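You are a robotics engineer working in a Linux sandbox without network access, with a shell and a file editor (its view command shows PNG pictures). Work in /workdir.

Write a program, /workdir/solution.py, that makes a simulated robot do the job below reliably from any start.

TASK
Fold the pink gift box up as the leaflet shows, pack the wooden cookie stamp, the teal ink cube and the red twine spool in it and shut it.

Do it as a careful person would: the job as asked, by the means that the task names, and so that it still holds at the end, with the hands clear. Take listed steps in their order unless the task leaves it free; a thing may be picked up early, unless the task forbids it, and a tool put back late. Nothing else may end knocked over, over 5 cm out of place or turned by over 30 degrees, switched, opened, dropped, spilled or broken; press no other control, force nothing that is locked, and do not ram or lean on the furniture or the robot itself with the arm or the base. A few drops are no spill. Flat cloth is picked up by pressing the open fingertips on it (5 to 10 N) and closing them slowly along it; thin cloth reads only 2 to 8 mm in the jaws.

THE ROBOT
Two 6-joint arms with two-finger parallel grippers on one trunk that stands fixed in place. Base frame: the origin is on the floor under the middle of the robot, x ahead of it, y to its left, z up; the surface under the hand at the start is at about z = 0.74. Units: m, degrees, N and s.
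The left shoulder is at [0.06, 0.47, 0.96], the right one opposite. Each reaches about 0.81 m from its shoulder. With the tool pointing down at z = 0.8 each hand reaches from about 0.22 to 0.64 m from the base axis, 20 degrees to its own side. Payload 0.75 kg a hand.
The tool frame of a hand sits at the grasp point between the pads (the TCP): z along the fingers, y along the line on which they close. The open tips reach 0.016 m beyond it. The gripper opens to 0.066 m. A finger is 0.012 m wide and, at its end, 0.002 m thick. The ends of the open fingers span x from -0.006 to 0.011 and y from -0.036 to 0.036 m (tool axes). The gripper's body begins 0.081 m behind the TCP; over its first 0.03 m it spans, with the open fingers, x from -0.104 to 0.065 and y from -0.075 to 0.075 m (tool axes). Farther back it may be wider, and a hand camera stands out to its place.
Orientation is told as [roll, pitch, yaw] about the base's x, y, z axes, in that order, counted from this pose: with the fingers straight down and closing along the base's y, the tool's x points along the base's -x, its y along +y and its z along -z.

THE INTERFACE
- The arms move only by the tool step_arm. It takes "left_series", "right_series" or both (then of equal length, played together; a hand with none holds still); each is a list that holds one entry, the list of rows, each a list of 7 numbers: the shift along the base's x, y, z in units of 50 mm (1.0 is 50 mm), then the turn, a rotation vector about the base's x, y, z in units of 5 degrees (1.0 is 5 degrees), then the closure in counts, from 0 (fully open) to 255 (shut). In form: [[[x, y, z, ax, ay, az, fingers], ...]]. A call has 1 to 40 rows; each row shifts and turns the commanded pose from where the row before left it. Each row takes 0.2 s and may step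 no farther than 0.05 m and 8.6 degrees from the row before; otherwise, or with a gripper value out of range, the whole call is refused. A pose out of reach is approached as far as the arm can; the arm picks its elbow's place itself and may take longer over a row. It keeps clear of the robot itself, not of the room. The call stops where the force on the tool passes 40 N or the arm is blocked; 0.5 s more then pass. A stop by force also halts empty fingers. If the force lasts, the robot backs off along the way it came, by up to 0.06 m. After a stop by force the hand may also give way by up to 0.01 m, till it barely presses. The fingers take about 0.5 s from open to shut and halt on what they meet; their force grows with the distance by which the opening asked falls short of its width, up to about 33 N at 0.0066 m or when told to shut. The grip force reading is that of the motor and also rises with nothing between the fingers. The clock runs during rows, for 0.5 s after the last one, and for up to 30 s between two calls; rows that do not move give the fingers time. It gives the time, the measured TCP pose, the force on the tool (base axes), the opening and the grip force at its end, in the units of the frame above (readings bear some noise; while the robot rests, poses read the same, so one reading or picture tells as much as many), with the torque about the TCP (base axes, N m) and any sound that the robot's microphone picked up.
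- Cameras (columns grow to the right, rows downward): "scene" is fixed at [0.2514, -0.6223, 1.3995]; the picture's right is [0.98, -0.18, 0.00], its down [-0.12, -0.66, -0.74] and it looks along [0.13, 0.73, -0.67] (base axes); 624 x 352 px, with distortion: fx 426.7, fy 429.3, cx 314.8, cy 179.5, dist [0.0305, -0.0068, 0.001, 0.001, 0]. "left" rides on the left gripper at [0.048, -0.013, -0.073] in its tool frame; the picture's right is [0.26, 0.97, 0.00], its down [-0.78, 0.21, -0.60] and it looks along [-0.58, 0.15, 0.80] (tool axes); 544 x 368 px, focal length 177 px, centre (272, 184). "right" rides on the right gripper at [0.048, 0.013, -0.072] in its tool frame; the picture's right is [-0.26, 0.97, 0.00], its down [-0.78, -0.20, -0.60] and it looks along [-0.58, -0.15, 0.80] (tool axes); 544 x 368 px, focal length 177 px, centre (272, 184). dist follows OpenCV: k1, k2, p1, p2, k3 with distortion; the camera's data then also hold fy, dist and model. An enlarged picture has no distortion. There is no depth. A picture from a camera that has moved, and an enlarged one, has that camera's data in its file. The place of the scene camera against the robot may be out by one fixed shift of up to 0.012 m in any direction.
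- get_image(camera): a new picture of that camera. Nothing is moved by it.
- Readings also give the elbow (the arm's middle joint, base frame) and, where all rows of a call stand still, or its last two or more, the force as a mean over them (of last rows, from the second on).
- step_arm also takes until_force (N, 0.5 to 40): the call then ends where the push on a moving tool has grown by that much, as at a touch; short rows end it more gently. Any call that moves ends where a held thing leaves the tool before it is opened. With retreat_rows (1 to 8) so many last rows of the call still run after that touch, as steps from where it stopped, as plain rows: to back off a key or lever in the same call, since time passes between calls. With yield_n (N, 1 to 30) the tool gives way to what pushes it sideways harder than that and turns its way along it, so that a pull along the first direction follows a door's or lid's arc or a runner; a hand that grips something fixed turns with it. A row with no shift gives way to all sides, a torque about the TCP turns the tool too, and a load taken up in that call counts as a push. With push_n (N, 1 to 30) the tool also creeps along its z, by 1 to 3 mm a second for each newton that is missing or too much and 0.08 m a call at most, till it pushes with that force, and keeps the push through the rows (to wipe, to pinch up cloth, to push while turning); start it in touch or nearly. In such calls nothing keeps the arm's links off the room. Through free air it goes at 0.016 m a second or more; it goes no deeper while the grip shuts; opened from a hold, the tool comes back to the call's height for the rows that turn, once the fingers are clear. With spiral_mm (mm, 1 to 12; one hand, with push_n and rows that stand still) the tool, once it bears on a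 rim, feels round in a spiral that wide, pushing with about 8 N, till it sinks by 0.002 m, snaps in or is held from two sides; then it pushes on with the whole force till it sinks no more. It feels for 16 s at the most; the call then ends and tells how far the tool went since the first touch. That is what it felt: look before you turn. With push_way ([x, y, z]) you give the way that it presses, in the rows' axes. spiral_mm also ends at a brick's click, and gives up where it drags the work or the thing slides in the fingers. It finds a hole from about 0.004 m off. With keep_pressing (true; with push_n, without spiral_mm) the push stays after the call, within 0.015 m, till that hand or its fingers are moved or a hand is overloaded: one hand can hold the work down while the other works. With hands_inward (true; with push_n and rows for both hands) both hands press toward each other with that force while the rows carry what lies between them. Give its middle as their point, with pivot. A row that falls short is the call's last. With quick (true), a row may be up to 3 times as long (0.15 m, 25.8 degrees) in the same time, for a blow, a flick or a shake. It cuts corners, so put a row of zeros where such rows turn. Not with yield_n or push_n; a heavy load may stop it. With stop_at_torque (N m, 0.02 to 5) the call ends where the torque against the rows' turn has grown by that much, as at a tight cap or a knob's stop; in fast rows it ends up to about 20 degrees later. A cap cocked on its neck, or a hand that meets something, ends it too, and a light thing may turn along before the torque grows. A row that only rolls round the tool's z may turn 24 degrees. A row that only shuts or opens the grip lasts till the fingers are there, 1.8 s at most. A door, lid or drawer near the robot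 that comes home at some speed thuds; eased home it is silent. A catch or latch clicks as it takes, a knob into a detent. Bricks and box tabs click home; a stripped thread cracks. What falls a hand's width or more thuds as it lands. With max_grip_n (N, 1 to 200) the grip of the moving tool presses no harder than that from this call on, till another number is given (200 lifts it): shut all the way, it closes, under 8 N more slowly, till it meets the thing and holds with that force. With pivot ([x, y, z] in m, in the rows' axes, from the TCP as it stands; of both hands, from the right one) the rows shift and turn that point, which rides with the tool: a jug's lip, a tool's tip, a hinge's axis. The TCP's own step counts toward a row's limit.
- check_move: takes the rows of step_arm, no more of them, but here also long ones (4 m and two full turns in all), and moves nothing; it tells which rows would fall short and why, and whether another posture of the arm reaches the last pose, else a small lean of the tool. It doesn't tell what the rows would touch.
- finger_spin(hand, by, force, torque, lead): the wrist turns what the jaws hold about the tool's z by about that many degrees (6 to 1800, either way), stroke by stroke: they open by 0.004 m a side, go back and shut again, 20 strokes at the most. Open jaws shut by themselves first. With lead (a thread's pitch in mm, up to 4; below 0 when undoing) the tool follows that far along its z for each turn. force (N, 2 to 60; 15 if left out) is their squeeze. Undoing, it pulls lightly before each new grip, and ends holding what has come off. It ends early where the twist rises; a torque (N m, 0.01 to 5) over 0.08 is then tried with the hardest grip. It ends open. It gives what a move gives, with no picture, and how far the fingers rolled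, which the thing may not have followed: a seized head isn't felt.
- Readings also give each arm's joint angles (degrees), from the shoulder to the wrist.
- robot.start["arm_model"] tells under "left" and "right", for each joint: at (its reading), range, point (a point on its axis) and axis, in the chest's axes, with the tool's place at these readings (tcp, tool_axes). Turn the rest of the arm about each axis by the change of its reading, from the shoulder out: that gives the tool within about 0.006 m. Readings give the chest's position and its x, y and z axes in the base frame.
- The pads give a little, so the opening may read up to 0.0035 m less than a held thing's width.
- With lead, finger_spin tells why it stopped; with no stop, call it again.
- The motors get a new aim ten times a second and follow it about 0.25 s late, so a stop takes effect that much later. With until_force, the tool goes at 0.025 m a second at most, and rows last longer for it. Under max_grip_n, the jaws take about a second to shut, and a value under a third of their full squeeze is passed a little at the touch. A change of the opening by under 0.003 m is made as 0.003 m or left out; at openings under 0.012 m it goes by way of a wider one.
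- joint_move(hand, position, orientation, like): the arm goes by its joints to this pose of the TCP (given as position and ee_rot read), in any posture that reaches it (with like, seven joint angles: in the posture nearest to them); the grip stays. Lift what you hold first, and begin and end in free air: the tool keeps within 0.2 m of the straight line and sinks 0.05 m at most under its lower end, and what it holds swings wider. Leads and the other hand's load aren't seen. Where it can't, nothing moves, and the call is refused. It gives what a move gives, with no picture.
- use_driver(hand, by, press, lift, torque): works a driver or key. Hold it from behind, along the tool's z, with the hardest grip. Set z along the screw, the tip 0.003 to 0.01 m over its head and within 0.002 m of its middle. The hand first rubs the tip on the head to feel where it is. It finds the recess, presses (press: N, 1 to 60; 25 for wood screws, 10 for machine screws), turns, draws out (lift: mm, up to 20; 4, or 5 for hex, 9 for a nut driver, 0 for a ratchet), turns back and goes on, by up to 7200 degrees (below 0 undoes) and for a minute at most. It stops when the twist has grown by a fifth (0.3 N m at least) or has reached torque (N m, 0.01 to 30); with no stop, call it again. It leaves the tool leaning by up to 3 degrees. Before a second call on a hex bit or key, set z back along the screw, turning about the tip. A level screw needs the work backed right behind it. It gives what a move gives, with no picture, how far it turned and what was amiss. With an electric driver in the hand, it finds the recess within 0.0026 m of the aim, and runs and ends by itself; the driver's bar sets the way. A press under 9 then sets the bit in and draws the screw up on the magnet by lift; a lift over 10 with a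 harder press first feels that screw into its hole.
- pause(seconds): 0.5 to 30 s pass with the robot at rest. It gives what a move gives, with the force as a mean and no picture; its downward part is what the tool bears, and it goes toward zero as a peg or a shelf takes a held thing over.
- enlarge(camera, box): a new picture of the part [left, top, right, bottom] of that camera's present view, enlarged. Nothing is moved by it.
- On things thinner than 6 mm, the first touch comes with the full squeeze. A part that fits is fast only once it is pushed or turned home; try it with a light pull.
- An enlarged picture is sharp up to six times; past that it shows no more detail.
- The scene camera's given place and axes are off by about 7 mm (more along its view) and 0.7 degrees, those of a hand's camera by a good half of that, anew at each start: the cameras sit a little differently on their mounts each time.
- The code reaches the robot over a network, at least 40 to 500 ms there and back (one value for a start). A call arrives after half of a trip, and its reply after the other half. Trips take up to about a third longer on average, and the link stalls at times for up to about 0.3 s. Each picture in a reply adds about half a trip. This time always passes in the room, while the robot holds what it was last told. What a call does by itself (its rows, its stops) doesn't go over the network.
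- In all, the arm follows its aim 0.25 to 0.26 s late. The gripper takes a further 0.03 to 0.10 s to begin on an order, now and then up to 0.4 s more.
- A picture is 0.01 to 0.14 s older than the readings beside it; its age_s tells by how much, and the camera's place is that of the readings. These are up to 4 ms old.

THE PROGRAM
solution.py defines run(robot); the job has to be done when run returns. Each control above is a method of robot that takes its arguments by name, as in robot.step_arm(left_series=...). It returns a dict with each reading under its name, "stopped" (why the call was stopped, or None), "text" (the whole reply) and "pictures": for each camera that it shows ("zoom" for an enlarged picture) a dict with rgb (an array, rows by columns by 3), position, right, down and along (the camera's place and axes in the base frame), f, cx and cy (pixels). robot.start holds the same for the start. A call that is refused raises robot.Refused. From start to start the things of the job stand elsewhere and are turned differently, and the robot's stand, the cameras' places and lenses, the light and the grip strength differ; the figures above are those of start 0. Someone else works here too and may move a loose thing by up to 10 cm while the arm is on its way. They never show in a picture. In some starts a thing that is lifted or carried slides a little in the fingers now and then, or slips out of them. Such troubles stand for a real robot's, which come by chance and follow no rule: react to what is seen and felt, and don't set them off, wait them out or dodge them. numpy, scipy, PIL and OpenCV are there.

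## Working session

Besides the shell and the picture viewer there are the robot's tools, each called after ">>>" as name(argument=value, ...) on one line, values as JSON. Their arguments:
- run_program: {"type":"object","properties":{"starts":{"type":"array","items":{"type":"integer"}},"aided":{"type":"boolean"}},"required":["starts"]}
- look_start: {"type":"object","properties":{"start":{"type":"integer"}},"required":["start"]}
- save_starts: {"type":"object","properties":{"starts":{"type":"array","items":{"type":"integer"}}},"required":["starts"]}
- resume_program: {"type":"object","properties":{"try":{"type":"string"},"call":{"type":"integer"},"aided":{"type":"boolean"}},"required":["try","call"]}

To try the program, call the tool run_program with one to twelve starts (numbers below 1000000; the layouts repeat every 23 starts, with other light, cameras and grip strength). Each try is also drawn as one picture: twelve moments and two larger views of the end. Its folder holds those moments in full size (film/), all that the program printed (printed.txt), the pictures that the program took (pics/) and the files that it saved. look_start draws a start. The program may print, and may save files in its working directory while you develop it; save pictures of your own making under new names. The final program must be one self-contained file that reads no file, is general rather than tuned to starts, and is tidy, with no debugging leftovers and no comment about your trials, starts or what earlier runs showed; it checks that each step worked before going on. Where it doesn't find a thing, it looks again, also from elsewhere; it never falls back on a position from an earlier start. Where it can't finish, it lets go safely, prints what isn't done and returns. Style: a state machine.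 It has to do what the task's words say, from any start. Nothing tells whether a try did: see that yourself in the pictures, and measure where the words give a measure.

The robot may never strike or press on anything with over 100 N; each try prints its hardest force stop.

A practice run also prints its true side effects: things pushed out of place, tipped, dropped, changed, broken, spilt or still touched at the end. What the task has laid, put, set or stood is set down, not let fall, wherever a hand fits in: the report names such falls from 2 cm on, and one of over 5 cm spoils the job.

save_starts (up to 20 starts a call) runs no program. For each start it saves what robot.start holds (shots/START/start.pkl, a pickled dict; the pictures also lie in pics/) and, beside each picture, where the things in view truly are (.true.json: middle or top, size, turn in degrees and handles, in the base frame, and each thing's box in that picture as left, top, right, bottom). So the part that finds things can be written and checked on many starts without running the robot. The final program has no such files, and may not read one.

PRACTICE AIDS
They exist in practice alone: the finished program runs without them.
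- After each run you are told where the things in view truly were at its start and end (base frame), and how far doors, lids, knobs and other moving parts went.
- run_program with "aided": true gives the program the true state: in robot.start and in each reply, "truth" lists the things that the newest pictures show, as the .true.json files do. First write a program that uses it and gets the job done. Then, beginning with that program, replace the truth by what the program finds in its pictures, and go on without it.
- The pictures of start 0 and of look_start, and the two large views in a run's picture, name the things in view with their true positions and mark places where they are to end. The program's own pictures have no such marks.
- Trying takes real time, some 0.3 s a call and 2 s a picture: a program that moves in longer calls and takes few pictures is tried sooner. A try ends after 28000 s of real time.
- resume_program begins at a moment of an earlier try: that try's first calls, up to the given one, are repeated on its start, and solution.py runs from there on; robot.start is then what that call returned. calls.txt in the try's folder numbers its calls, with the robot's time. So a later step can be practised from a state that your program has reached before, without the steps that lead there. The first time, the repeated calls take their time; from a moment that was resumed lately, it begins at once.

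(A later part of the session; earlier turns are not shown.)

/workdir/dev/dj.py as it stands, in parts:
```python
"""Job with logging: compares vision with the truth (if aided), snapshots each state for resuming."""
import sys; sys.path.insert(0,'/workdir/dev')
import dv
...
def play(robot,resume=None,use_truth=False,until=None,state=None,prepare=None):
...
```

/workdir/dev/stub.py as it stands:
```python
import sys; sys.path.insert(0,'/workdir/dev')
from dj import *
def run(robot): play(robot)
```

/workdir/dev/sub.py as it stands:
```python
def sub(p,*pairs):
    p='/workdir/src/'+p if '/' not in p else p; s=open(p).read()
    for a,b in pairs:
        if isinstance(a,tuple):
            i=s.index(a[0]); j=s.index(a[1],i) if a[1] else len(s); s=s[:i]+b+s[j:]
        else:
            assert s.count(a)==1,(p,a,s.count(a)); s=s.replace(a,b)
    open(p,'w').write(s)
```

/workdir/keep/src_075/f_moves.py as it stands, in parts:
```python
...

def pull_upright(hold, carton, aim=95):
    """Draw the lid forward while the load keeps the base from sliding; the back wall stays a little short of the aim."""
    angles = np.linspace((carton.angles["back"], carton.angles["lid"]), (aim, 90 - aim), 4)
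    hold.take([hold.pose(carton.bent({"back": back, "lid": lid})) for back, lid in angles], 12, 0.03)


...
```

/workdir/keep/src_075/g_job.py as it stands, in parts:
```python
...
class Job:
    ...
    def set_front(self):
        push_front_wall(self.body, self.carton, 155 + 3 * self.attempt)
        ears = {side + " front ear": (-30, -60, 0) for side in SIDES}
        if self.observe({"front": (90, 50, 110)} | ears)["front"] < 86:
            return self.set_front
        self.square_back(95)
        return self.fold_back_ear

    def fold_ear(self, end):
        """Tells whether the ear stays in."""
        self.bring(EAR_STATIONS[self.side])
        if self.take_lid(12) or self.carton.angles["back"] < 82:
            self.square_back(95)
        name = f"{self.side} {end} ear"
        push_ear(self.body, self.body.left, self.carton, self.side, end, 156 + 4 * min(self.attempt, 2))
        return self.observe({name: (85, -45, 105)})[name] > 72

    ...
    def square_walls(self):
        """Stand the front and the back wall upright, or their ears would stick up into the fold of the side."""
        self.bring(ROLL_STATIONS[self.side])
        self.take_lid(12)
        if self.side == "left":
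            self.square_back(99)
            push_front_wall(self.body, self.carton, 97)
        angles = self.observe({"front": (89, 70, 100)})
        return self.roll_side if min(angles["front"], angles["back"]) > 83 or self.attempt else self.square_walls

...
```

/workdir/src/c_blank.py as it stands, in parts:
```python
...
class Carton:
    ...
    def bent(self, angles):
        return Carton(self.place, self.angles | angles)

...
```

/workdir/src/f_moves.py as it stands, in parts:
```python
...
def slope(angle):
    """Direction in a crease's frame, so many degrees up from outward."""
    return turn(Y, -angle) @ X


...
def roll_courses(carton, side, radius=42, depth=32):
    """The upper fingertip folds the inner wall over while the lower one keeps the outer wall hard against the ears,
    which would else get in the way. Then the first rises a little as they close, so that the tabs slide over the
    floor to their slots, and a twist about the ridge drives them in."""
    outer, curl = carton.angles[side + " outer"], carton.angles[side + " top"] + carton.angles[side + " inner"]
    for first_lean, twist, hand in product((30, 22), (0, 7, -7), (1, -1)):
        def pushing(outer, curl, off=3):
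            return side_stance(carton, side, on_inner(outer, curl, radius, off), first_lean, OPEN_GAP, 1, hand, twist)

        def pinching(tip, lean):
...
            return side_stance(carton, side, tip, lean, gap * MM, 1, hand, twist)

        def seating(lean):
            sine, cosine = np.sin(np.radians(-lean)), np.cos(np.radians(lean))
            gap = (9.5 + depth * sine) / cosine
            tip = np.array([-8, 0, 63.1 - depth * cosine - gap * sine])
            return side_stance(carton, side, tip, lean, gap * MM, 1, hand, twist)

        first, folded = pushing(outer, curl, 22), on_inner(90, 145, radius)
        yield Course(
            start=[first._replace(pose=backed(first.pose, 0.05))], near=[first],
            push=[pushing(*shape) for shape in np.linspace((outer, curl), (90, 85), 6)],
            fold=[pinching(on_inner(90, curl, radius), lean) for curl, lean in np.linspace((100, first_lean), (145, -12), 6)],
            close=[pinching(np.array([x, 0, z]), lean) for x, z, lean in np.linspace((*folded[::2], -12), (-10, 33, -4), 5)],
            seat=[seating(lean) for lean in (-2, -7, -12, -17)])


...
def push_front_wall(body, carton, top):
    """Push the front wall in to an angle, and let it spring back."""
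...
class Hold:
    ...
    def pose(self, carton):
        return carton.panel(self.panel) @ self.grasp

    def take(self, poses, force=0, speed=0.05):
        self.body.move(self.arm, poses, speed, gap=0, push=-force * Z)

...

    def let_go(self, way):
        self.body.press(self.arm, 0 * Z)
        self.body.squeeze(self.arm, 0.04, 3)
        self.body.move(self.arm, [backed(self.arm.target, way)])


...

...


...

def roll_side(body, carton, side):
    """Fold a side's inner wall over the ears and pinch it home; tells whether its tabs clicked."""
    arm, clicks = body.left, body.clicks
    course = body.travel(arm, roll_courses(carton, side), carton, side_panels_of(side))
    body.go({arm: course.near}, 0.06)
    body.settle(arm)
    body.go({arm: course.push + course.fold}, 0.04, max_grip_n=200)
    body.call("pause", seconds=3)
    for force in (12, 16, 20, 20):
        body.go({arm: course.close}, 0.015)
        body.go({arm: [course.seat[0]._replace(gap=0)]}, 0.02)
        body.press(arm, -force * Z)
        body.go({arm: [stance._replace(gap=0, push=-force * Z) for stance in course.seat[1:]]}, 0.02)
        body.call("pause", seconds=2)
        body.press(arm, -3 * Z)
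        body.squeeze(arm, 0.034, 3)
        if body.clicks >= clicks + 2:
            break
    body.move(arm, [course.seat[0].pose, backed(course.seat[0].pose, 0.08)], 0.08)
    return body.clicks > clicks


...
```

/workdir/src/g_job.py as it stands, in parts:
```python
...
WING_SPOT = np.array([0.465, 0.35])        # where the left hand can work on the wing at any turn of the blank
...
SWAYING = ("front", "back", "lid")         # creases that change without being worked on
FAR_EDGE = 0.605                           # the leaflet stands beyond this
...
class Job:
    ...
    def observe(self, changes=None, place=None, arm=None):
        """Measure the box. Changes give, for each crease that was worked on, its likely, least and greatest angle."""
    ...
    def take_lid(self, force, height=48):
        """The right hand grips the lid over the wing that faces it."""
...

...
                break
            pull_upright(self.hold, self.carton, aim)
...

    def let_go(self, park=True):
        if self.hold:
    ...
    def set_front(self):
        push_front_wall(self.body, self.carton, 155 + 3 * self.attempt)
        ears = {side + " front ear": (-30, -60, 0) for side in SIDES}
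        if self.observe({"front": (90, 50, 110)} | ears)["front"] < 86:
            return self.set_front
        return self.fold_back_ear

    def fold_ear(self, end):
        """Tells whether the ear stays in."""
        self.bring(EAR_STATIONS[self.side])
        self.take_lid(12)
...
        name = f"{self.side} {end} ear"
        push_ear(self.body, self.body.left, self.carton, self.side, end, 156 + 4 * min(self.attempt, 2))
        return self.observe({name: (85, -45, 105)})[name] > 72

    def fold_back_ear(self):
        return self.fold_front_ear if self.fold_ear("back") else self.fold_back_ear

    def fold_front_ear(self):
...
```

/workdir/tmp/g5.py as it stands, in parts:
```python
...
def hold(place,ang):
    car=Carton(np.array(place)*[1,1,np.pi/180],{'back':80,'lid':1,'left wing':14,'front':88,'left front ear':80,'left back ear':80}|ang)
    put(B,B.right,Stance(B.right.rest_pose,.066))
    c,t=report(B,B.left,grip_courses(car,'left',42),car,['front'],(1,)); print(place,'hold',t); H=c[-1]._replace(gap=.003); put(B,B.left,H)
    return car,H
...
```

```bash
cd /workdir; python3 - <<'E'
import sys; sys.path.insert(0,'/workdir/dev')
from sub import sub
sub('f_moves.py',("gap = max((-3 - tip[0]) / np.cos(np.radians(lean)), ([-5, 0, 64] - tip) @ slope(-lean))","gap = max((-0.5 - tip[0]) / np.cos(np.radians(lean)), ([-3, 0, 64] - tip) @ slope(-lean))"),
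 ('''def pull_upright(hold, carton, aim=95):
    """Draw the lid forward while the load keeps the base from sliding; the back wall stays a little short of the aim."""
    angles = np.linspace((carton.angles["back"], carton.angles["lid"]), (aim, 90 - aim), 4)
    hold.take([hold.pose(carton.bent({"back": back, "lid": lid})) for back, lid in angles], 12, 0.03)
''','''def pull_upright(hold, carton, aim):
    """Draw the upright lid to where the back wall has an angle, while the load keeps the base from sliding."""
    hold.take([hold.pose(carton.bent({"back": aim, "lid": 90 - aim}))], 12, 0.015)
'''))
sub('g_job.py',(('    def square_back(','    def let_go('),'''    def square_back(self):
        """Stand the back wall just short of upright: else its ears, or its own edge, get in the way of a side."""
        aim = BACK_ANGLE + np.where(self.carton.angles["back"] < BACK_ANGLE, 3, -1)
        for _ in range(4):
            if self.side == "right" or abs(self.carton.angles["back"] - BACK_ANGLE) < 2.3:
                break
            pull_upright(self.hold, self.carton, aim)
            aim += BACK_ANGLE - self.observe({"back": (BACK_ANGLE, 70, 100), "lid": (3,)})["back"]

'''),
('''SWAYING =''','''BACK_ANGLE = 86.3
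SWAYING ='''),
("        self.square_back(95)\n        return self.fold_back_ear","        return self.fold_back_ear"),
('''        if self.take_lid(12) or self.carton.angles["back"] < 82:
            self.square_back(95)
''','''        self.take_lid(12)
        self.square_back()
'''),
(('        if self.side == "left":\n            self.square_back(99)','    def roll_side('),'''        self.square_back()
        if self.carton.angles["front"] < 85:
            push_front_wall(self.body, self.carton, 97 + 5 * self.attempt)
            self.observe({"front": (88, 70, 100)})
            return self.square_walls if self.attempt < 2 else self.roll_side
        return self.roll_side

'''))
E
cat > solution.py <<'E'
import sys; sys.path.insert(0,'/workdir/dev')
from dj import *
def run(robot): play(robot,resume=('75.5',284),state='square_walls',until=('fold_back_ear',),prepare=lambda J: setattr(J,'TRIES',2))
E
python3 dev/dry.py 2>&1 | tail -5
```

```text
[288 5s] roll_side
     B=90 Lfe=90 Lo=90 Lt=85 Li=95 |359 245 -63  ~  
     B=90 |359 245 -63  ~  
[312 52s] fold_back_ear STOP
[312 52s] end, real 1s
```

>>> resume_program(try="075_start5", call=284, aided=true)

```text
start 5: the program ran to its end; ended at 711 s after 47 calls; force stops 0; side effects: none; picture: runs/082_start5/film.png
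truly, at the start (base frame, m): pink gift box middle [0.431, 0.269, 0.741], turned -88.0 degrees; wooden cookie stamp middle [0.358, -0.082, 0.753], turned -109.0 degrees; pink gift box inside top [0.435, 0.27, 0.743], turned -88.0 degrees; teal ink cube middle [0.429, -0.106, 0.753], turned -109.0 degrees; red twine spool middle [0.5, -0.13, 0.753], turned -109.0 degrees; pink gift box front wall middle [0.341, 0.266, 0.741], turned to 0.0 degrees (shut 90.0, open 0.0); pink gift box left front ear middle [0.338, 0.382, 0.741], turned to -0.0 degrees (shut 90.0, open 0.0); pink gift box right front ear middle [0.346, 0.15, 0.741], turned to -0.0 degrees (shut 90.0, open 0.0); pink gift box left outer wall middle [0.426, 0.394, 0.741], turned to -0.0 degrees (shut 90.0, open 0.0); narrow kit tray middle [0.429, -0.106, 0.745], turned -109.0 degrees; pink gift box right outer wall middle [0.436, 0.145, 0.741], turned to -0.0 degrees (shut 90.0, open 0.0); pink gift box left wall top middle [0.425, 0.429, 0.741], turned to 0.0 degrees (shut 90.0, open 0.0); pink gift box back wall middle [0.522, 0.273, 0.741], turned to -0.0 degrees (shut 90.0, open 0.0); pink gift box right wall top middle [0.437, 0.11, 0.741], turned to 0.0 degrees (shut 90.0, open 0.0); pink gift box left back ear middle [0.516, 0.389, 0.741], turned to 0.0 degrees (shut 90.0, open 0.0); pink gift box left inner wall middle [0.424, 0.463, 0.741], turned to 0.0 degrees (shut 90.0, open 0.0)
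truly, at the end (base frame, m): pink gift box middle [0.357, 0.245, 0.741], turned -153.0 degrees; wooden cookie stamp middle [0.358, -0.082, 0.753], turned -109.0 degrees; pink gift box inside top [0.358, 0.241, 0.743], turned -153.0 degrees; teal ink cube middle [0.429, -0.106, 0.753], turned -109.0 degrees; pink gift box tuck flap middle [0.386, 0.186, 0.947], turned to 0.3 degrees (shut 90.0, open 0.0); pink gift box left wall top middle [0.437, 0.285, 0.805], turned to 80.1 degrees (shut 90.0, open 0.0); pink gift box front wall middle [0.33, 0.298, 0.773], turned to 89.2 degrees (shut 90.0, open 0.0); pink gift box left front ear middle [0.422, 0.315, 0.772], turned to 89.5 degrees (shut 90.0, open 0.0); pink gift box left lid wing middle [0.48, 0.234, 0.863], turned to -2.7 degrees (shut 90.0, open 0.0); pink gift box lid middle [0.385, 0.188, 0.862], turned to 0.4 degrees (shut 90.0, open 0.0); pink gift box left inner wall middle [0.434, 0.283, 0.775], turned to 99.2 degrees (shut 90.0, open 0.0); pink gift box left outer wall middle [0.44, 0.287, 0.773], turned to 89.6 degrees (shut 90.0, open 0.0); pink gift box right front ear middle [0.223, 0.255, 0.772], turned to -21.5 degrees (shut 90.0, open 0.0); pink gift box right lid wing middle [0.291, 0.141, 0.863], turned to -0.3 degrees (shut 90.0, open 0.0); pink gift box back wall middle [0.384, 0.191, 0.773], turned to 87.7 degrees (shut 90.0, open 0.0); pink gift box right outer wall middle [0.245, 0.189, 0.742], turned to 0.3 degrees (shut 90.0, open 0.0)
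truly, parts that move: pink gift box front wall turns from 90 (shut) to 0 (open) degrees: 0 at the start, 0 to 90.1 on the way, 89.2 at the end; pink gift box left front ear turns from 90 (shut) to 0 (open) degrees: -0 at the start, -0 to 90.1 on the way, 89.5 at the end; pink gift box right front ear turns from 90 (shut) to 0 (open) degrees: -0 at the start, -21.5 to -0 on the way, -21.5 at the end; pink gift box left outer wall turns from 90 (shut) to 0 (open) degrees: -0 at the start, -0 to 90.4 on the way, 89.6 at the end; pink gift box right outer wall turns from 90 (shut) to 0 (open) degrees: -0 at the start, -0 to 0.9 on the way, 0.3 at the end; pink gift box left wall top turns from 90 (shut) to 0 (open) degrees: 0 at the start, 0 to 97.8 on the way, 80.1 at the end; pink gift box back wall turns from 90 (shut) to 0 (open) degrees: -0 at the start, -0 to 92.3 on the way, 87.7 at the end; pink gift box right wall top turns from 90 (shut) to 0 (open) degrees: 0 at the start, 0 to 1.2 on the way, 1.1 at the end
[284 614s] square_walls
     B=87 Lfe=87 |361 246 -63  ~ 0.95 err -0.7 -0.8 -0.3 Lfe87:-8
[288 620s] roll_side
  [306] SOUND heard click, click
     lid=3 Lfe=90 Lo=90 Lt=80 Li=99 |360 245 -63 tilt1 ~ 0.56 0.66 0.83 err -0.9 1.4 0.2 lid3:+4 Lt80:+5 Li99:-4
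     lid=0 |364 245 -63  ~ 0.42 0.89 err -0.2 0.2 0.0 Lt80:+5 Li99:-4
[331 710s] fold_back_ear STOP
[331 710s] end, real 184s
```

```bash
cd /workdir
python3 dev/tip.py 82 left 293 312; cat src/d_vision.py src/d_witems.py
```

```text
293 2 48 22 1 tip 78.6 88.4 r44.8 off18.4 lean22 tw-7 g65.9 F [-5  4  1] 
294 32 90 98 46 tip -29.0 35.1 r34.9 off0.6 lean-12 tw-7 g34.8 F [ 3 -4  1] 
296 5 89 97 64 tip -15.1 39.3 r24.9 off-0.3 lean-4 tw-7 g18.5 F [-8  6 12] 
297 1 89 97 65 tip -15.1 39.4 r24.9 off-0.2 lean-2 tw-6 g17.8 F [-9  7 15] 
298 3 89 96 65 tip -14.8 39.4 r24.8 off-0.4 lean-2 tw-6 g17.8 F [-2 -1 26] 
299 3 90 91 71 tip -17.6 34.0 r30.8 off-0.3 lean-17 tw-5 g24.1 F [-2 -3 15] 
301 3 90 82 84 tip -15.9 34.6 r30.7 off0.1 lean-17 tw-5 g22.2 F [-6  3  8] 
302 3 89 82 77 tip -20.4 31.2 r36.3 off0.6 lean-17 tw-6 g34.0 F [-5  5  2] 
303 10 90 69 111 tip -8.2 35.6 r29.8 off0.4 lean-4 tw-7 g9.6 F [-2  2  3] 
304 1 90 68 112 tip -7.8 35.7 r29.8 off-0.0 lean-2 tw-6 g9.2 F [-6  6 10] 
305 3 90 68 112 tip -7.7 35.7 r29.8 off-0.2 lean-2 tw-6 g9.2 F [ 0 -3 20] 
306 3 90 80 100 tip -8.0 32.2 r32.0 off-0.1 lean-17 tw-5 g15.2 F [ 2 -5 12] click, click
308 3 90 80 100 tip -8.2 32.4 r31.8 off0.1 lean-17 tw-5 g15.2 F [-4  3  3] 
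309 3 90 80 99 tip -14.9 30.2 r34.2 off6.7 lean-18 tw-6 g34.0 F [-2  3  2] 
310 8 90 80 99 tip -23.0 108.9 r-44.2 off16.4 lean-2 tw-7 g34.0 F [-1  0 -5] 
311 6 90 80 99 tip -75.0 244.9 r-179.1 off71.3 lean13 tw18 g65.9 F [ 0  2 -5] 


class View:
    """A picture with its camera; a hand's view keeps the arm's reading for later correction."""

    def __init__(self, picture, arm=None):
        self.rgb = picture["rgb"].astype(np.float32)
        self.focal = np.array([picture["f"], picture.get("fy", picture["f"])])
        self.centre = np.array([picture["cx"], picture["cy"]]) - 0.5
        self.dist = picture.get("dist", np.zeros(5))
        axes = np.column_stack([picture["right"], picture["down"], picture["along"]])
        self.pose = frame(picture["position"], Rotation.from_matrix(axes).as_matrix())
        self.arm = arm
        if arm:
            self.q = arm.q.copy()
            self.seat = inverse(arm.chain.forward(self.q)) @ self.pose
            self.pose = self.corrected(arm.offset, arm.mount)
        self.white = self.table_colour()
        self.colour = cv2.GaussianBlur(self.rgb, (0, 0), 0.6) / self.white
        red, green, blue = self.colour.transpose(2, 0, 1)
        self.pink = np.clip((red + 0.8 * blue - 1.8 * green) / (red + green + blue + 0.1) / 0.115, -0.15, 1)
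        dark = cv2.morphologyEx((self.colour.max(-1) < 0.36).astype(np.uint8), cv2.MORPH_OPEN, np.ones((5, 5)))
        self.blind = cv2.dilate(cv2.morphologyEx(dark, cv2.MORPH_CLOSE, np.ones((11, 11))), np.ones((7, 7)))
        self.evidence = np.where(self.blind, 0, self.pink - 0.45)

    def table_colour(self):
        pixels = self.rgb[::4, ::4].reshape(-1, 3) + 1
        red, green, blue = pixels.T
        pale = (green > 90) & (red < 1.18 * green) & (red > 0.95 * green) & (blue > 0.76 * green) & (red < 252)
        return np.median(pixels[pale], 0) if pale.sum() > 200 else np.array([195, 184, 166], np.float32)

    def corrected(self, offset, mount):
        seat = frame(self.seat[:3, 3] + mount[:3], rotation(mount[3:]) @ self.seat[:3, :3])
        return self.arm.chain.forward(self.q + offset) @ seat

    def riding(self, tip):
        """The camera's frame when its hand's fingertips are elsewhere."""
        return tip @ inverse(self.arm.chain.forward(self.q + self.arm.offset)) @ self.pose

    def project(self, points, pose=None):
        """Pixels of points in the base frame."""
        pose = self.pose if pose is None else pose
        local = (points - pose[:3, 3]) @ pose[:3, :3]
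        flat = local[..., :2] / np.maximum(local[..., 2:], 1e-3)
        r2 = np.minimum((flat ** 2).sum(-1, keepdims=True), 2.0)
        return self.centre + self.focal * flat * (1 + self.dist[0] * r2 + self.dist[1] * r2 ** 2)

    def sample(self, image, pixels, outside=0.0):
        return map_coordinates(image, [pixels[..., 1], pixels[..., 0]], np.float32, order=1, cval=outside)

    def shows(self, pixels):
        return self.sample(self.blind, pixels, 1) < 0.5


def units(vectors):
    return vectors / (np.linalg.norm(vectors, axis=-1, keepdims=True) + 1e-12)


def dots(a, b):
    return (a * b).sum(-1)


def first_hits(carton, eye, points):
    """How far beyond each point the line of sight through it first meets the box."""
    shares = np.full(len(points), np.inf)
    for name, (normals, distances) in BORDERS.items():
        back = inverse(carton.panel(name))
        start, way = apply(back, eye), (points - eye) @ back[:3, :3].T
        share = -start[2] / (way[:, 2] + 1e-12)
        inside = ((start[:2] + share[:, None] * way[:, :2]) @ normals.T - distances).max(1) < 0
        shares = np.where(inside & (share > 0), np.minimum(share, shares), shares)
    return (shares - 1) * np.linalg.norm(points - eye, axis=1)


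class Rims:
    """The borders at which a view should show the box's pink ending: against the room, or at the pale cut edge."""

    def __init__(self, view, carton, pose=None, names=PANELS, anywhere=False):
        self.view, pose = view, view.pose if pose is None else pose
        eye, chosen = pose[:3, 3], np.isin(RIM_PANELS, [list(PANELS).index(name) for name in names])
        self.panels, self.local, cut = RIM_PANELS[chosen], RIM_POINTS[chosen], RIM_CUT[chosen]
        axes = np.array([carton.panel(name)[:3, :3] for name in PANELS])[self.panels]
        points, normals, faces = self.points(carton), dots(axes, RIM_NORMALS[chosen, None]), axes[..., 2]
        sight, tangents = units(eye - points), cross(faces, normals)
        across = units(cross(sight, tangents))
        across *= np.sign(dots(across, normals))[:, None]
        shift = np.where(cut[:, None], np.sign(dots(faces, sight))[:, None] * faces, across) * CARD / 2
        points = points + shift
        depth = (points - eye) @ pose[:3, 2]
        pixel = depth[:, None] / view.focal[0]
        strip = cut * (dots(normals, sight) > 0) * np.abs(dots(faces, across)) * CARD
        rays = np.concatenate([points, points - 2 * pixel * across, points + (2.5 * pixel + strip[:, None]) * across])
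        here, inside, outside = first_hits(carton, eye, rays).reshape(3, -1)
        pixels = view.project(points, pose)
        along = view.project(points + 1e-4 * tangents, pose) - pixels
        out = units(along[:, ::-1] * [1, -1])
        out *= np.sign(dots(view.project(points + 1e-4 * across, pose) - pixels, out))[:, None]
        good = (depth > 0.03) & (here > -0.004) & np.isfinite(inside) & (anywhere | view.shows(pixels))
        good &= np.isinf(outside) | (strip > 1.3 * pixel[:, 0])
        self.local = self.local + dots(axes.transpose(0, 2, 1), shift[:, None])
        self.pixels, self.out, self.across = pixels, out, across
        self.keep(good)

    def keep(self, chosen):
        for name in ("panels", "local", "pixels", "out", "across"):
            setattr(self, name, getattr(self, name)[chosen])

    def points(self, carton):
        frames = np.array([carton.panel(name) for name in PANELS])[self.panels]
        return dots(frames[:, :3, :3], self.local[:, None]) + frames[:, :3, 3]

    def drops(self, reach):
        """Pixel offsets across the borders, and how much the pink falls off at each."""
        steps = np.arange(-reach - 2.5, reach + 2.6, 0.5)
        line = self.pixels[:, None] + self.out[:, None] * steps[:, None]
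        pink = self.view.sample(self.view.pink, line)
        return steps[3:-3], (pink[:, :-6] - pink[:, 6:]) * self.view.shows(line[:, 3:-3])

    def support(self, reach=1.5):
        """For each point, from 0 to 1, how well the picture bears it out."""
        steps, drops = self.drops(reach)
        return np.clip(drops[:, np.abs(steps) <= reach].max(1) / 0.4, 0, 1)

    def snap(self, reach):
        """Move the pixels to the borders that the picture shows nearby, and drop those without one."""
        steps, drops = self.drops(reach)
        rows = np.arange(len(drops))[:, None]
        best = 2 + (np.minimum(drops, 0.6) * np.exp(-(steps / (2 * reach)) ** 2))[:, 2:-2].argmax(1)
        near = np.clip(best[:, None] + np.arange(-4, 5), 0, len(steps) - 1)
        peak = drops[rows, near].max(1)
        weights = np.maximum(drops[rows, near] - 0.4 * peak[:, None], 1e-6)
        self.pixels = self.pixels + self.out * (dots(weights, steps[near]) / weights.sum(1))[:, None]
        self.keep(peak > 0.25)
        return self

    def misses(self, carton, pose):
        return dots(self.view.project(self.points(carton), pose) - self.pixels, self.out)


def robust_fit(residuals, start, spread, scale, rounds=6, prior=None):
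    """Gauss-Newton with outlier weights and a prior of the given spread."""
    x = np.array(start, float)
    prior = x.copy() if prior is None else prior
    for _ in range(rounds):
        miss = residuals(x)
        jac = np.column_stack([(residuals(x + 1e-5 * e) - miss) / 1e-5 for e in np.eye(len(x))])
        weight = 1 / (1 + (miss / scale) ** 2) / scale ** 2
        normal = jac.T @ (jac * weight[:, None]) + np.diag(1 / spread ** 2)
        x -= np.linalg.solve(normal, jac.T @ (weight * miss) + (x - prior) / spread ** 2)
    return x


def drifted(pose, drift):
    return frame(pose[:3, 3] + drift[:3], rotation(drift[3:]) @ pose[:3, :3])


def lock_on(view, carton):
    """The borders of the flat blank in one view, found by letting its camera drift toward them."""
    drift = np.zeros(6)
    carton = sweep([view], sweep([view], carton, PANELS, 0.06, 12, 0.012), PANELS, 0.015, 4.5, 0.005)
    for reach in (14, 7, 3):
        rims = Rims(view, carton, drifted(view.pose, drift)).snap(reach)
        if len(rims.pixels) < 25:
            return None
        drift = robust_fit(lambda x: rims.misses(carton, drifted(view.pose, x)), drift,
                           np.r_[[0.004] * 3, [0.03] * 3], max(0.5, reach / 4), 4, np.zeros(6))
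    return rims if np.median(np.abs(rims.misses(carton, drifted(view.pose, drift)))) < 0.5 else None


def calibrate(arms, found, place):
    """Fit joint offsets, camera mounts and the blank's place to its borders in many views; gives place and misfit."""
    slot = {arm: 3 + 13 * k for k, arm in enumerate(arms)}
    x = np.concatenate([place] + [np.r_[arm.offset, arm.mount, 0] for arm in arms])
    prior = np.r_[place, np.zeros(13 * len(arms))]
    per_arm = np.r_[np.radians([0.5, 0.5, 0.5, 2, 2, 2]), [0.004] * 3, np.radians([0.4] * 3), 0.5]
    spread = np.concatenate([[0.05, 0.05, 0.2]] + [per_arm] * len(arms))

    def misses(x):
        blank, own = Carton(x[:3]), {arm: x[first:] for arm, first in slot.items()}
        return np.concatenate([rims.misses(blank, rims.view.corrected(*own[rims.view.arm][:12].reshape(2, 6)))
                               + own[rims.view.arm][12] for rims in found])

    for scale in (8, 2, 0.8):
        x = robust_fit(misses, x, spread, scale, 3, prior)
    for arm, first in slot.items():
        offset, arm.mount = x[first:first + 12].reshape(2, 6)
        arm.aim, arm.offset = arm.aim + offset - arm.offset, offset
    return x[:3], np.median(np.abs(misses(x)))


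def sweep(views, carton, names, span, spin, step):
    """The place, within a span (m) and a spin (degrees), at which the pink in some views suits the box best."""
    shifts, yaws = np.arange(-span, span + 1e-6, step), np.arange(-spin, spin + 1e-6, 300 * step)
    grid = np.array(list(product(shifts, shifts, [0])))
    scores = np.zeros((len(yaws), len(grid)))
    for view in views:
        rims = Rims(view, carton, names=names, anywhere=True)
        rims.keep(slice(None, None, 3))
        points = rims.points(carton) - carton.base[:3, 3]
        for k, yaw in enumerate(yaws):
            for s in (1, -1):
                probes = (points - s * 0.7 * step * rims.across) @ turn(Z, yaw).T + carton.base[:3, 3]
                scores[k] += s * view.sample(view.evidence, view.project(probes + grid[:, None])).sum(1)
    k, best = np.unravel_index(scores.argmax(), scores.shape)
    return Carton(carton.place + [*grid[best, :2], np.radians(yaws[k])], carton.angles)


def silhouette(view, carton):
    mask = np.zeros(view.pink.shape, np.uint8)
    for name, panel in PANELS.items():
        corners = apply(carton.panel(name), np.c_[panel[3], np.zeros(len(panel[3]))] * MM)
        if ((corners - view.pose[:3, 3]) @ view.pose[:3, 2]).min() > 0.01:
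            cv2.fillConvexPoly(mask, np.round(view.project(corners) * 4).astype(np.int32), 1, shift=2)
    return mask


def scan(views, carton, name, angles):
    """The box with one crease at that of some angles which the views bear out best, by its borders and its area."""
    def score(angle):
        bent = carton.bent({name: angle})
        return sum((Rims(view, bent, names=carton.shown).support(2) - 0.45).sum()
                   + (silhouette(view, bent) * view.evidence).sum() / 40 for view in views)

    expected = carton.angles[name]
    return carton.bent({name: max(angles, key=lambda angle: score(angle) - abs(angle - expected) / 15)})


def refine(views, carton, names, reaches):
    """Fit the place and the angles of the named panels to their borders; each camera may be a little off."""
    free = [name for name in names if name != "base"]
    prior = np.r_[carton.place, [carton.angles[name] for name in free], np.zeros(3 * len(views))]
    spread = np.r_[0.004, 0.004, 0.03, [PLAY.get(name.split()[-1], 1.5) for name in free], [0.0002] * 3 * len(views)]

    def state(x):
        poses = [frame(drift) @ view.pose for view, drift in zip(views, x[3 + len(free):].reshape(-1, 3))]
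        return Carton(x[:3], carton.angles | dict(zip(free, x[3:]))), poses

    def misses(x):
        box, poses = state(x)
        return np.concatenate([rims.misses(box, pose) for rims, pose in zip(found, poses)])

    x = prior
    for reach in reaches:
        box, poses = state(x)
        found = [Rims(view, box, pose, names).snap(reach) for view, pose in zip(views, poses)]
        x = robust_fit(misses, x, spread, max(0.7, reach / 3), 3, prior)
    return state(x)[0]


PLAY = {"outer": 1.0, "top": 0.3, "inner": 0.3, "lid": 1.5, "back": 3, "front": 2.5, "wing": 4, "tuck": 1.0}


def agreement(views, carton, names, reach=2):
    """The share of the named panels' borders that the views bear out, and how many points they could show."""
    support = np.concatenate([Rims(view, carton, names=names).support(reach) for view in views])
    return support.sum() / max(len(support), 1), len(support)


def unexplained(views, carton):
    """The share of the pink around the box that its silhouette does not cover."""
    inside = outside = 1
    for view in views:
        pink, mask = (view.evidence > 0.15).astype(np.uint8), silhouette(view, carton)
        patches = cv2.connectedComponents(cv2.erode(pink, np.ones((3, 3))))[1]
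        joined = np.isin(patches, patches[mask > 0]) & (patches > 0)
        inside, outside = inside + joined.sum(), outside + (joined > cv2.dilate(mask, np.ones((7, 7)))).sum()
    return outside / inside


def track(views, carton, doubts):
    """Find the box again: first its place, by the panels that are sure, then each doubtful crease within its range.
    Gives how well the views bear it out, and the box."""
    unsure = [kin for name in doubts for kin in family(name)]
    sure, found = [name for name in carton.shown if name not in unsure], []
    for stages in ([], [(0.13, 45, 0.013)]):
        box = carton
        for stage in stages + [(0.016, 6, 0.004)]:
            box = sweep(views, box, sure, *stage)
        box = refine(views, box, sure, (8, 5, 3))
        for name in list(doubts) * min(len(doubts), 2):
            box = scan(views, box, name, np.arange(doubts[name][0], doubts[name][1] + 1, 5))
        box = refine(views, box, box.shown, (5, 3, 2))
        found.append((agreement(views, box, box.shown)[0] - 2 * unexplained(views, box), box))
        if found[-1][0] > 0.7:
            break
    return max(found, key=lambda pair: pair[0])


def vagueness(lens, pose, carton, names):
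    """How poorly a camera at this pose would tell the box's place and the angles of the named creases."""
    rims = Rims(lens, carton, pose, carton.shown)
    changes = [carton.moved(carton.place + step) for step in np.diag([MM, MM, 0.008])]
    changes += [carton.bent({name: carton.angles[name] + 2}) for name in names]
    jac = np.column_stack([rims.misses(change, pose) for change in changes])
    return np.trace(np.linalg.inv(jac.T @ jac + 0.1 * np.eye(len(changes))))


class Item(NamedTuple):
    """A thing to pack: its width and that of its top's colour (mm), that hue, and its spot and the hand's lean in the box."""
    name: str
    width: int
    size: int
    hue: tuple
    spot: tuple
    lean: float


ITEMS = (Item("teal ink cube", 34, 34, (0.19, 0.40), (27, 29), 22),
         Item("red twine spool", 38, 28, (0.67, 0.175), (27, -28), 22),
         Item("wooden cookie stamp", 40, 40, (0.385, 0.345), (-20, 0), 4))
ITEM_HEIGHT = 0.019


def top_view(view, place, span):
    """The view's colours in the level plane of a frame, one pixel a millimetre, and where they are known."""
    steps = np.arange(-span, span + 1) * MM
    points = apply(place, np.stack([*np.meshgrid(steps, steps), 0 * np.add.outer(steps, steps)], -1))
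    pixels = view.project(points).astype(np.float32)
    known = cv2.remap(1 - view.blind, pixels, None, cv2.INTER_NEAREST) * (dots(points - view.pose[:3, 3], view.pose[:3, 2]) > 0.02)
    return cv2.remap(view.colour, pixels, None, cv2.INTER_LINEAR) + 0.02, known.astype(np.float32)


def shifted(image, right, down):
    return np.roll(image, (-int(round(down)), -int(round(right))), (0, 1))


def likeness(item, colour, known):
    """For each pixel of a top view, how well the item's top fits there with its sides along the rows and columns."""
    shares, half = colour[..., :2] / colour.sum(-1, keepdims=True), item.size // 2
    if "wooden" not in item.name:
        away = np.linalg.norm(shares - item.hue, axis=-1) / np.linalg.norm(np.subtract(item.hue, 1 / 3))
        tint = (np.clip(2 - 2.5 * away, 0, 1) * np.clip(colour.max(-1) / 0.45, 0, 1) ** 2 * known).astype(np.float32)
        inner, outer = (cv2.boxFilter(tint, -1, (side, side), normalize=False) for side in (item.size + 1, item.size + 9))
        return (inner - 1.5 * (outer - inner)) / (0.8 * item.size ** 2)
    wood = cv2.blur((np.linalg.norm(shares - item.hue, axis=-1) < 0.042) * known, (item.size - 6,) * 2)
    shade = np.log(colour) * known[..., None]
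    trusted = cv2.erode(known, np.ones((7, 7)))
    sides = 1.0
    for right, down in ((1, 0), (0, 1)):
        step = (shifted(shade, 2 * right, 2 * down) - shifted(shade, -2 * right, -2 * down)) * trusted[..., None]
        step = cv2.blur(step, (1 + (item.size - 6) * down, 1 + (item.size - 6) * right))
        step = 1.3 - 0.195 / (np.linalg.norm(step, axis=-1) + 0.15)
        sides = sides * shifted(step, half * right, half * down) * shifted(step, -half * right, -half * down)
    light, sectors = shade.mean(-1), []
    for angle in np.radians(np.arange(0, 360, 22.5)):
        inside, ring, outside = (shifted(light, r * np.cos(angle), r * np.sin(angle)) for r in (12.5, 15.5, 18.5))
        sectors.append(np.clip((np.minimum(inside, outside) - ring) / 0.04, -0.5, 1))
    return wood ** 2 * (0.6 * np.sqrt(sides) + 0.6 * np.maximum(np.mean(sectors, 0), 0))


def spot_item(view, item, centre, span):
    """How well, and at which place, an item is best seen within a span (mm) about a point at the height of its top."""
    def best(centre, span, yaws):
        options = []
        for yaw in yaws:
            place, border = frame(centre, turn(Z, yaw)), item.size // 2 + 6
            fit = likeness(item, *top_view(view, place, span + border))[border:-border, border:-border]
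            row, column = np.unravel_index(cv2.GaussianBlur(fit, (0, 0), 1).argmax(), fit.shape)
            options.append((fit[row, column], place @ frame([(column - span) * MM, (row - span) * MM, 0])))
        return max(options, key=lambda option: option[0])

    place = best(centre, span, range(0, 90, 15))[1]
    return best(place[:3, 3], 6, range(0, 90, 3))


def bare_table(view, spot):
    """Whether the view shows nothing but the table top around a spot."""
    colour, known = top_view(view, lying(*spot, 0), 42)
    tint = np.abs(colour[..., 0] - colour[..., 2]) / colour.sum(-1)
    return ((tint < 0.085) * known).mean() > 0.97
```

```bash
cd /workdir; python3 - <<'E'
import sys; sys.path.insert(0,'/workdir/dev')
from sub import sub
sub('f_moves.py',("for force in (12, 16, 20, 20):","for force in (8, 12, 16, 16, 20, 20):"),
('''    outer, curl = carton.angles[side + " outer"], carton.angles[side + " top"] + carton.angles[side + " inner"]
    for first_lean''','''    outer, curl = carton.angles[side + " outer"], min(carton.angles[side + " top"] + carton.angles[side + " inner"], 110)
    for first_lean'''))
E
cp dev/stub.py solution.py; python3 dev/dry.py 6 7 9 10 2>&1 | grep -v '^     \|^\[' | head -20
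```

```text
== layout 6
  cost 0.9 left ['right front ear'] post 0.04 (d0.53 pitch50 slack23) right back ear/fing32@10:1 front/fing64@8:4
The box is packed and shut.
== layout 7
  cost 0.9 left ['right front ear'] post 0.04 (d0.53 pitch50 slack23) right back ear/fing32@10:1 front/fing64@8:4
The box is packed and shut.
== layout 9
The box is packed and shut.
== layout 10
The box is packed and shut.
```

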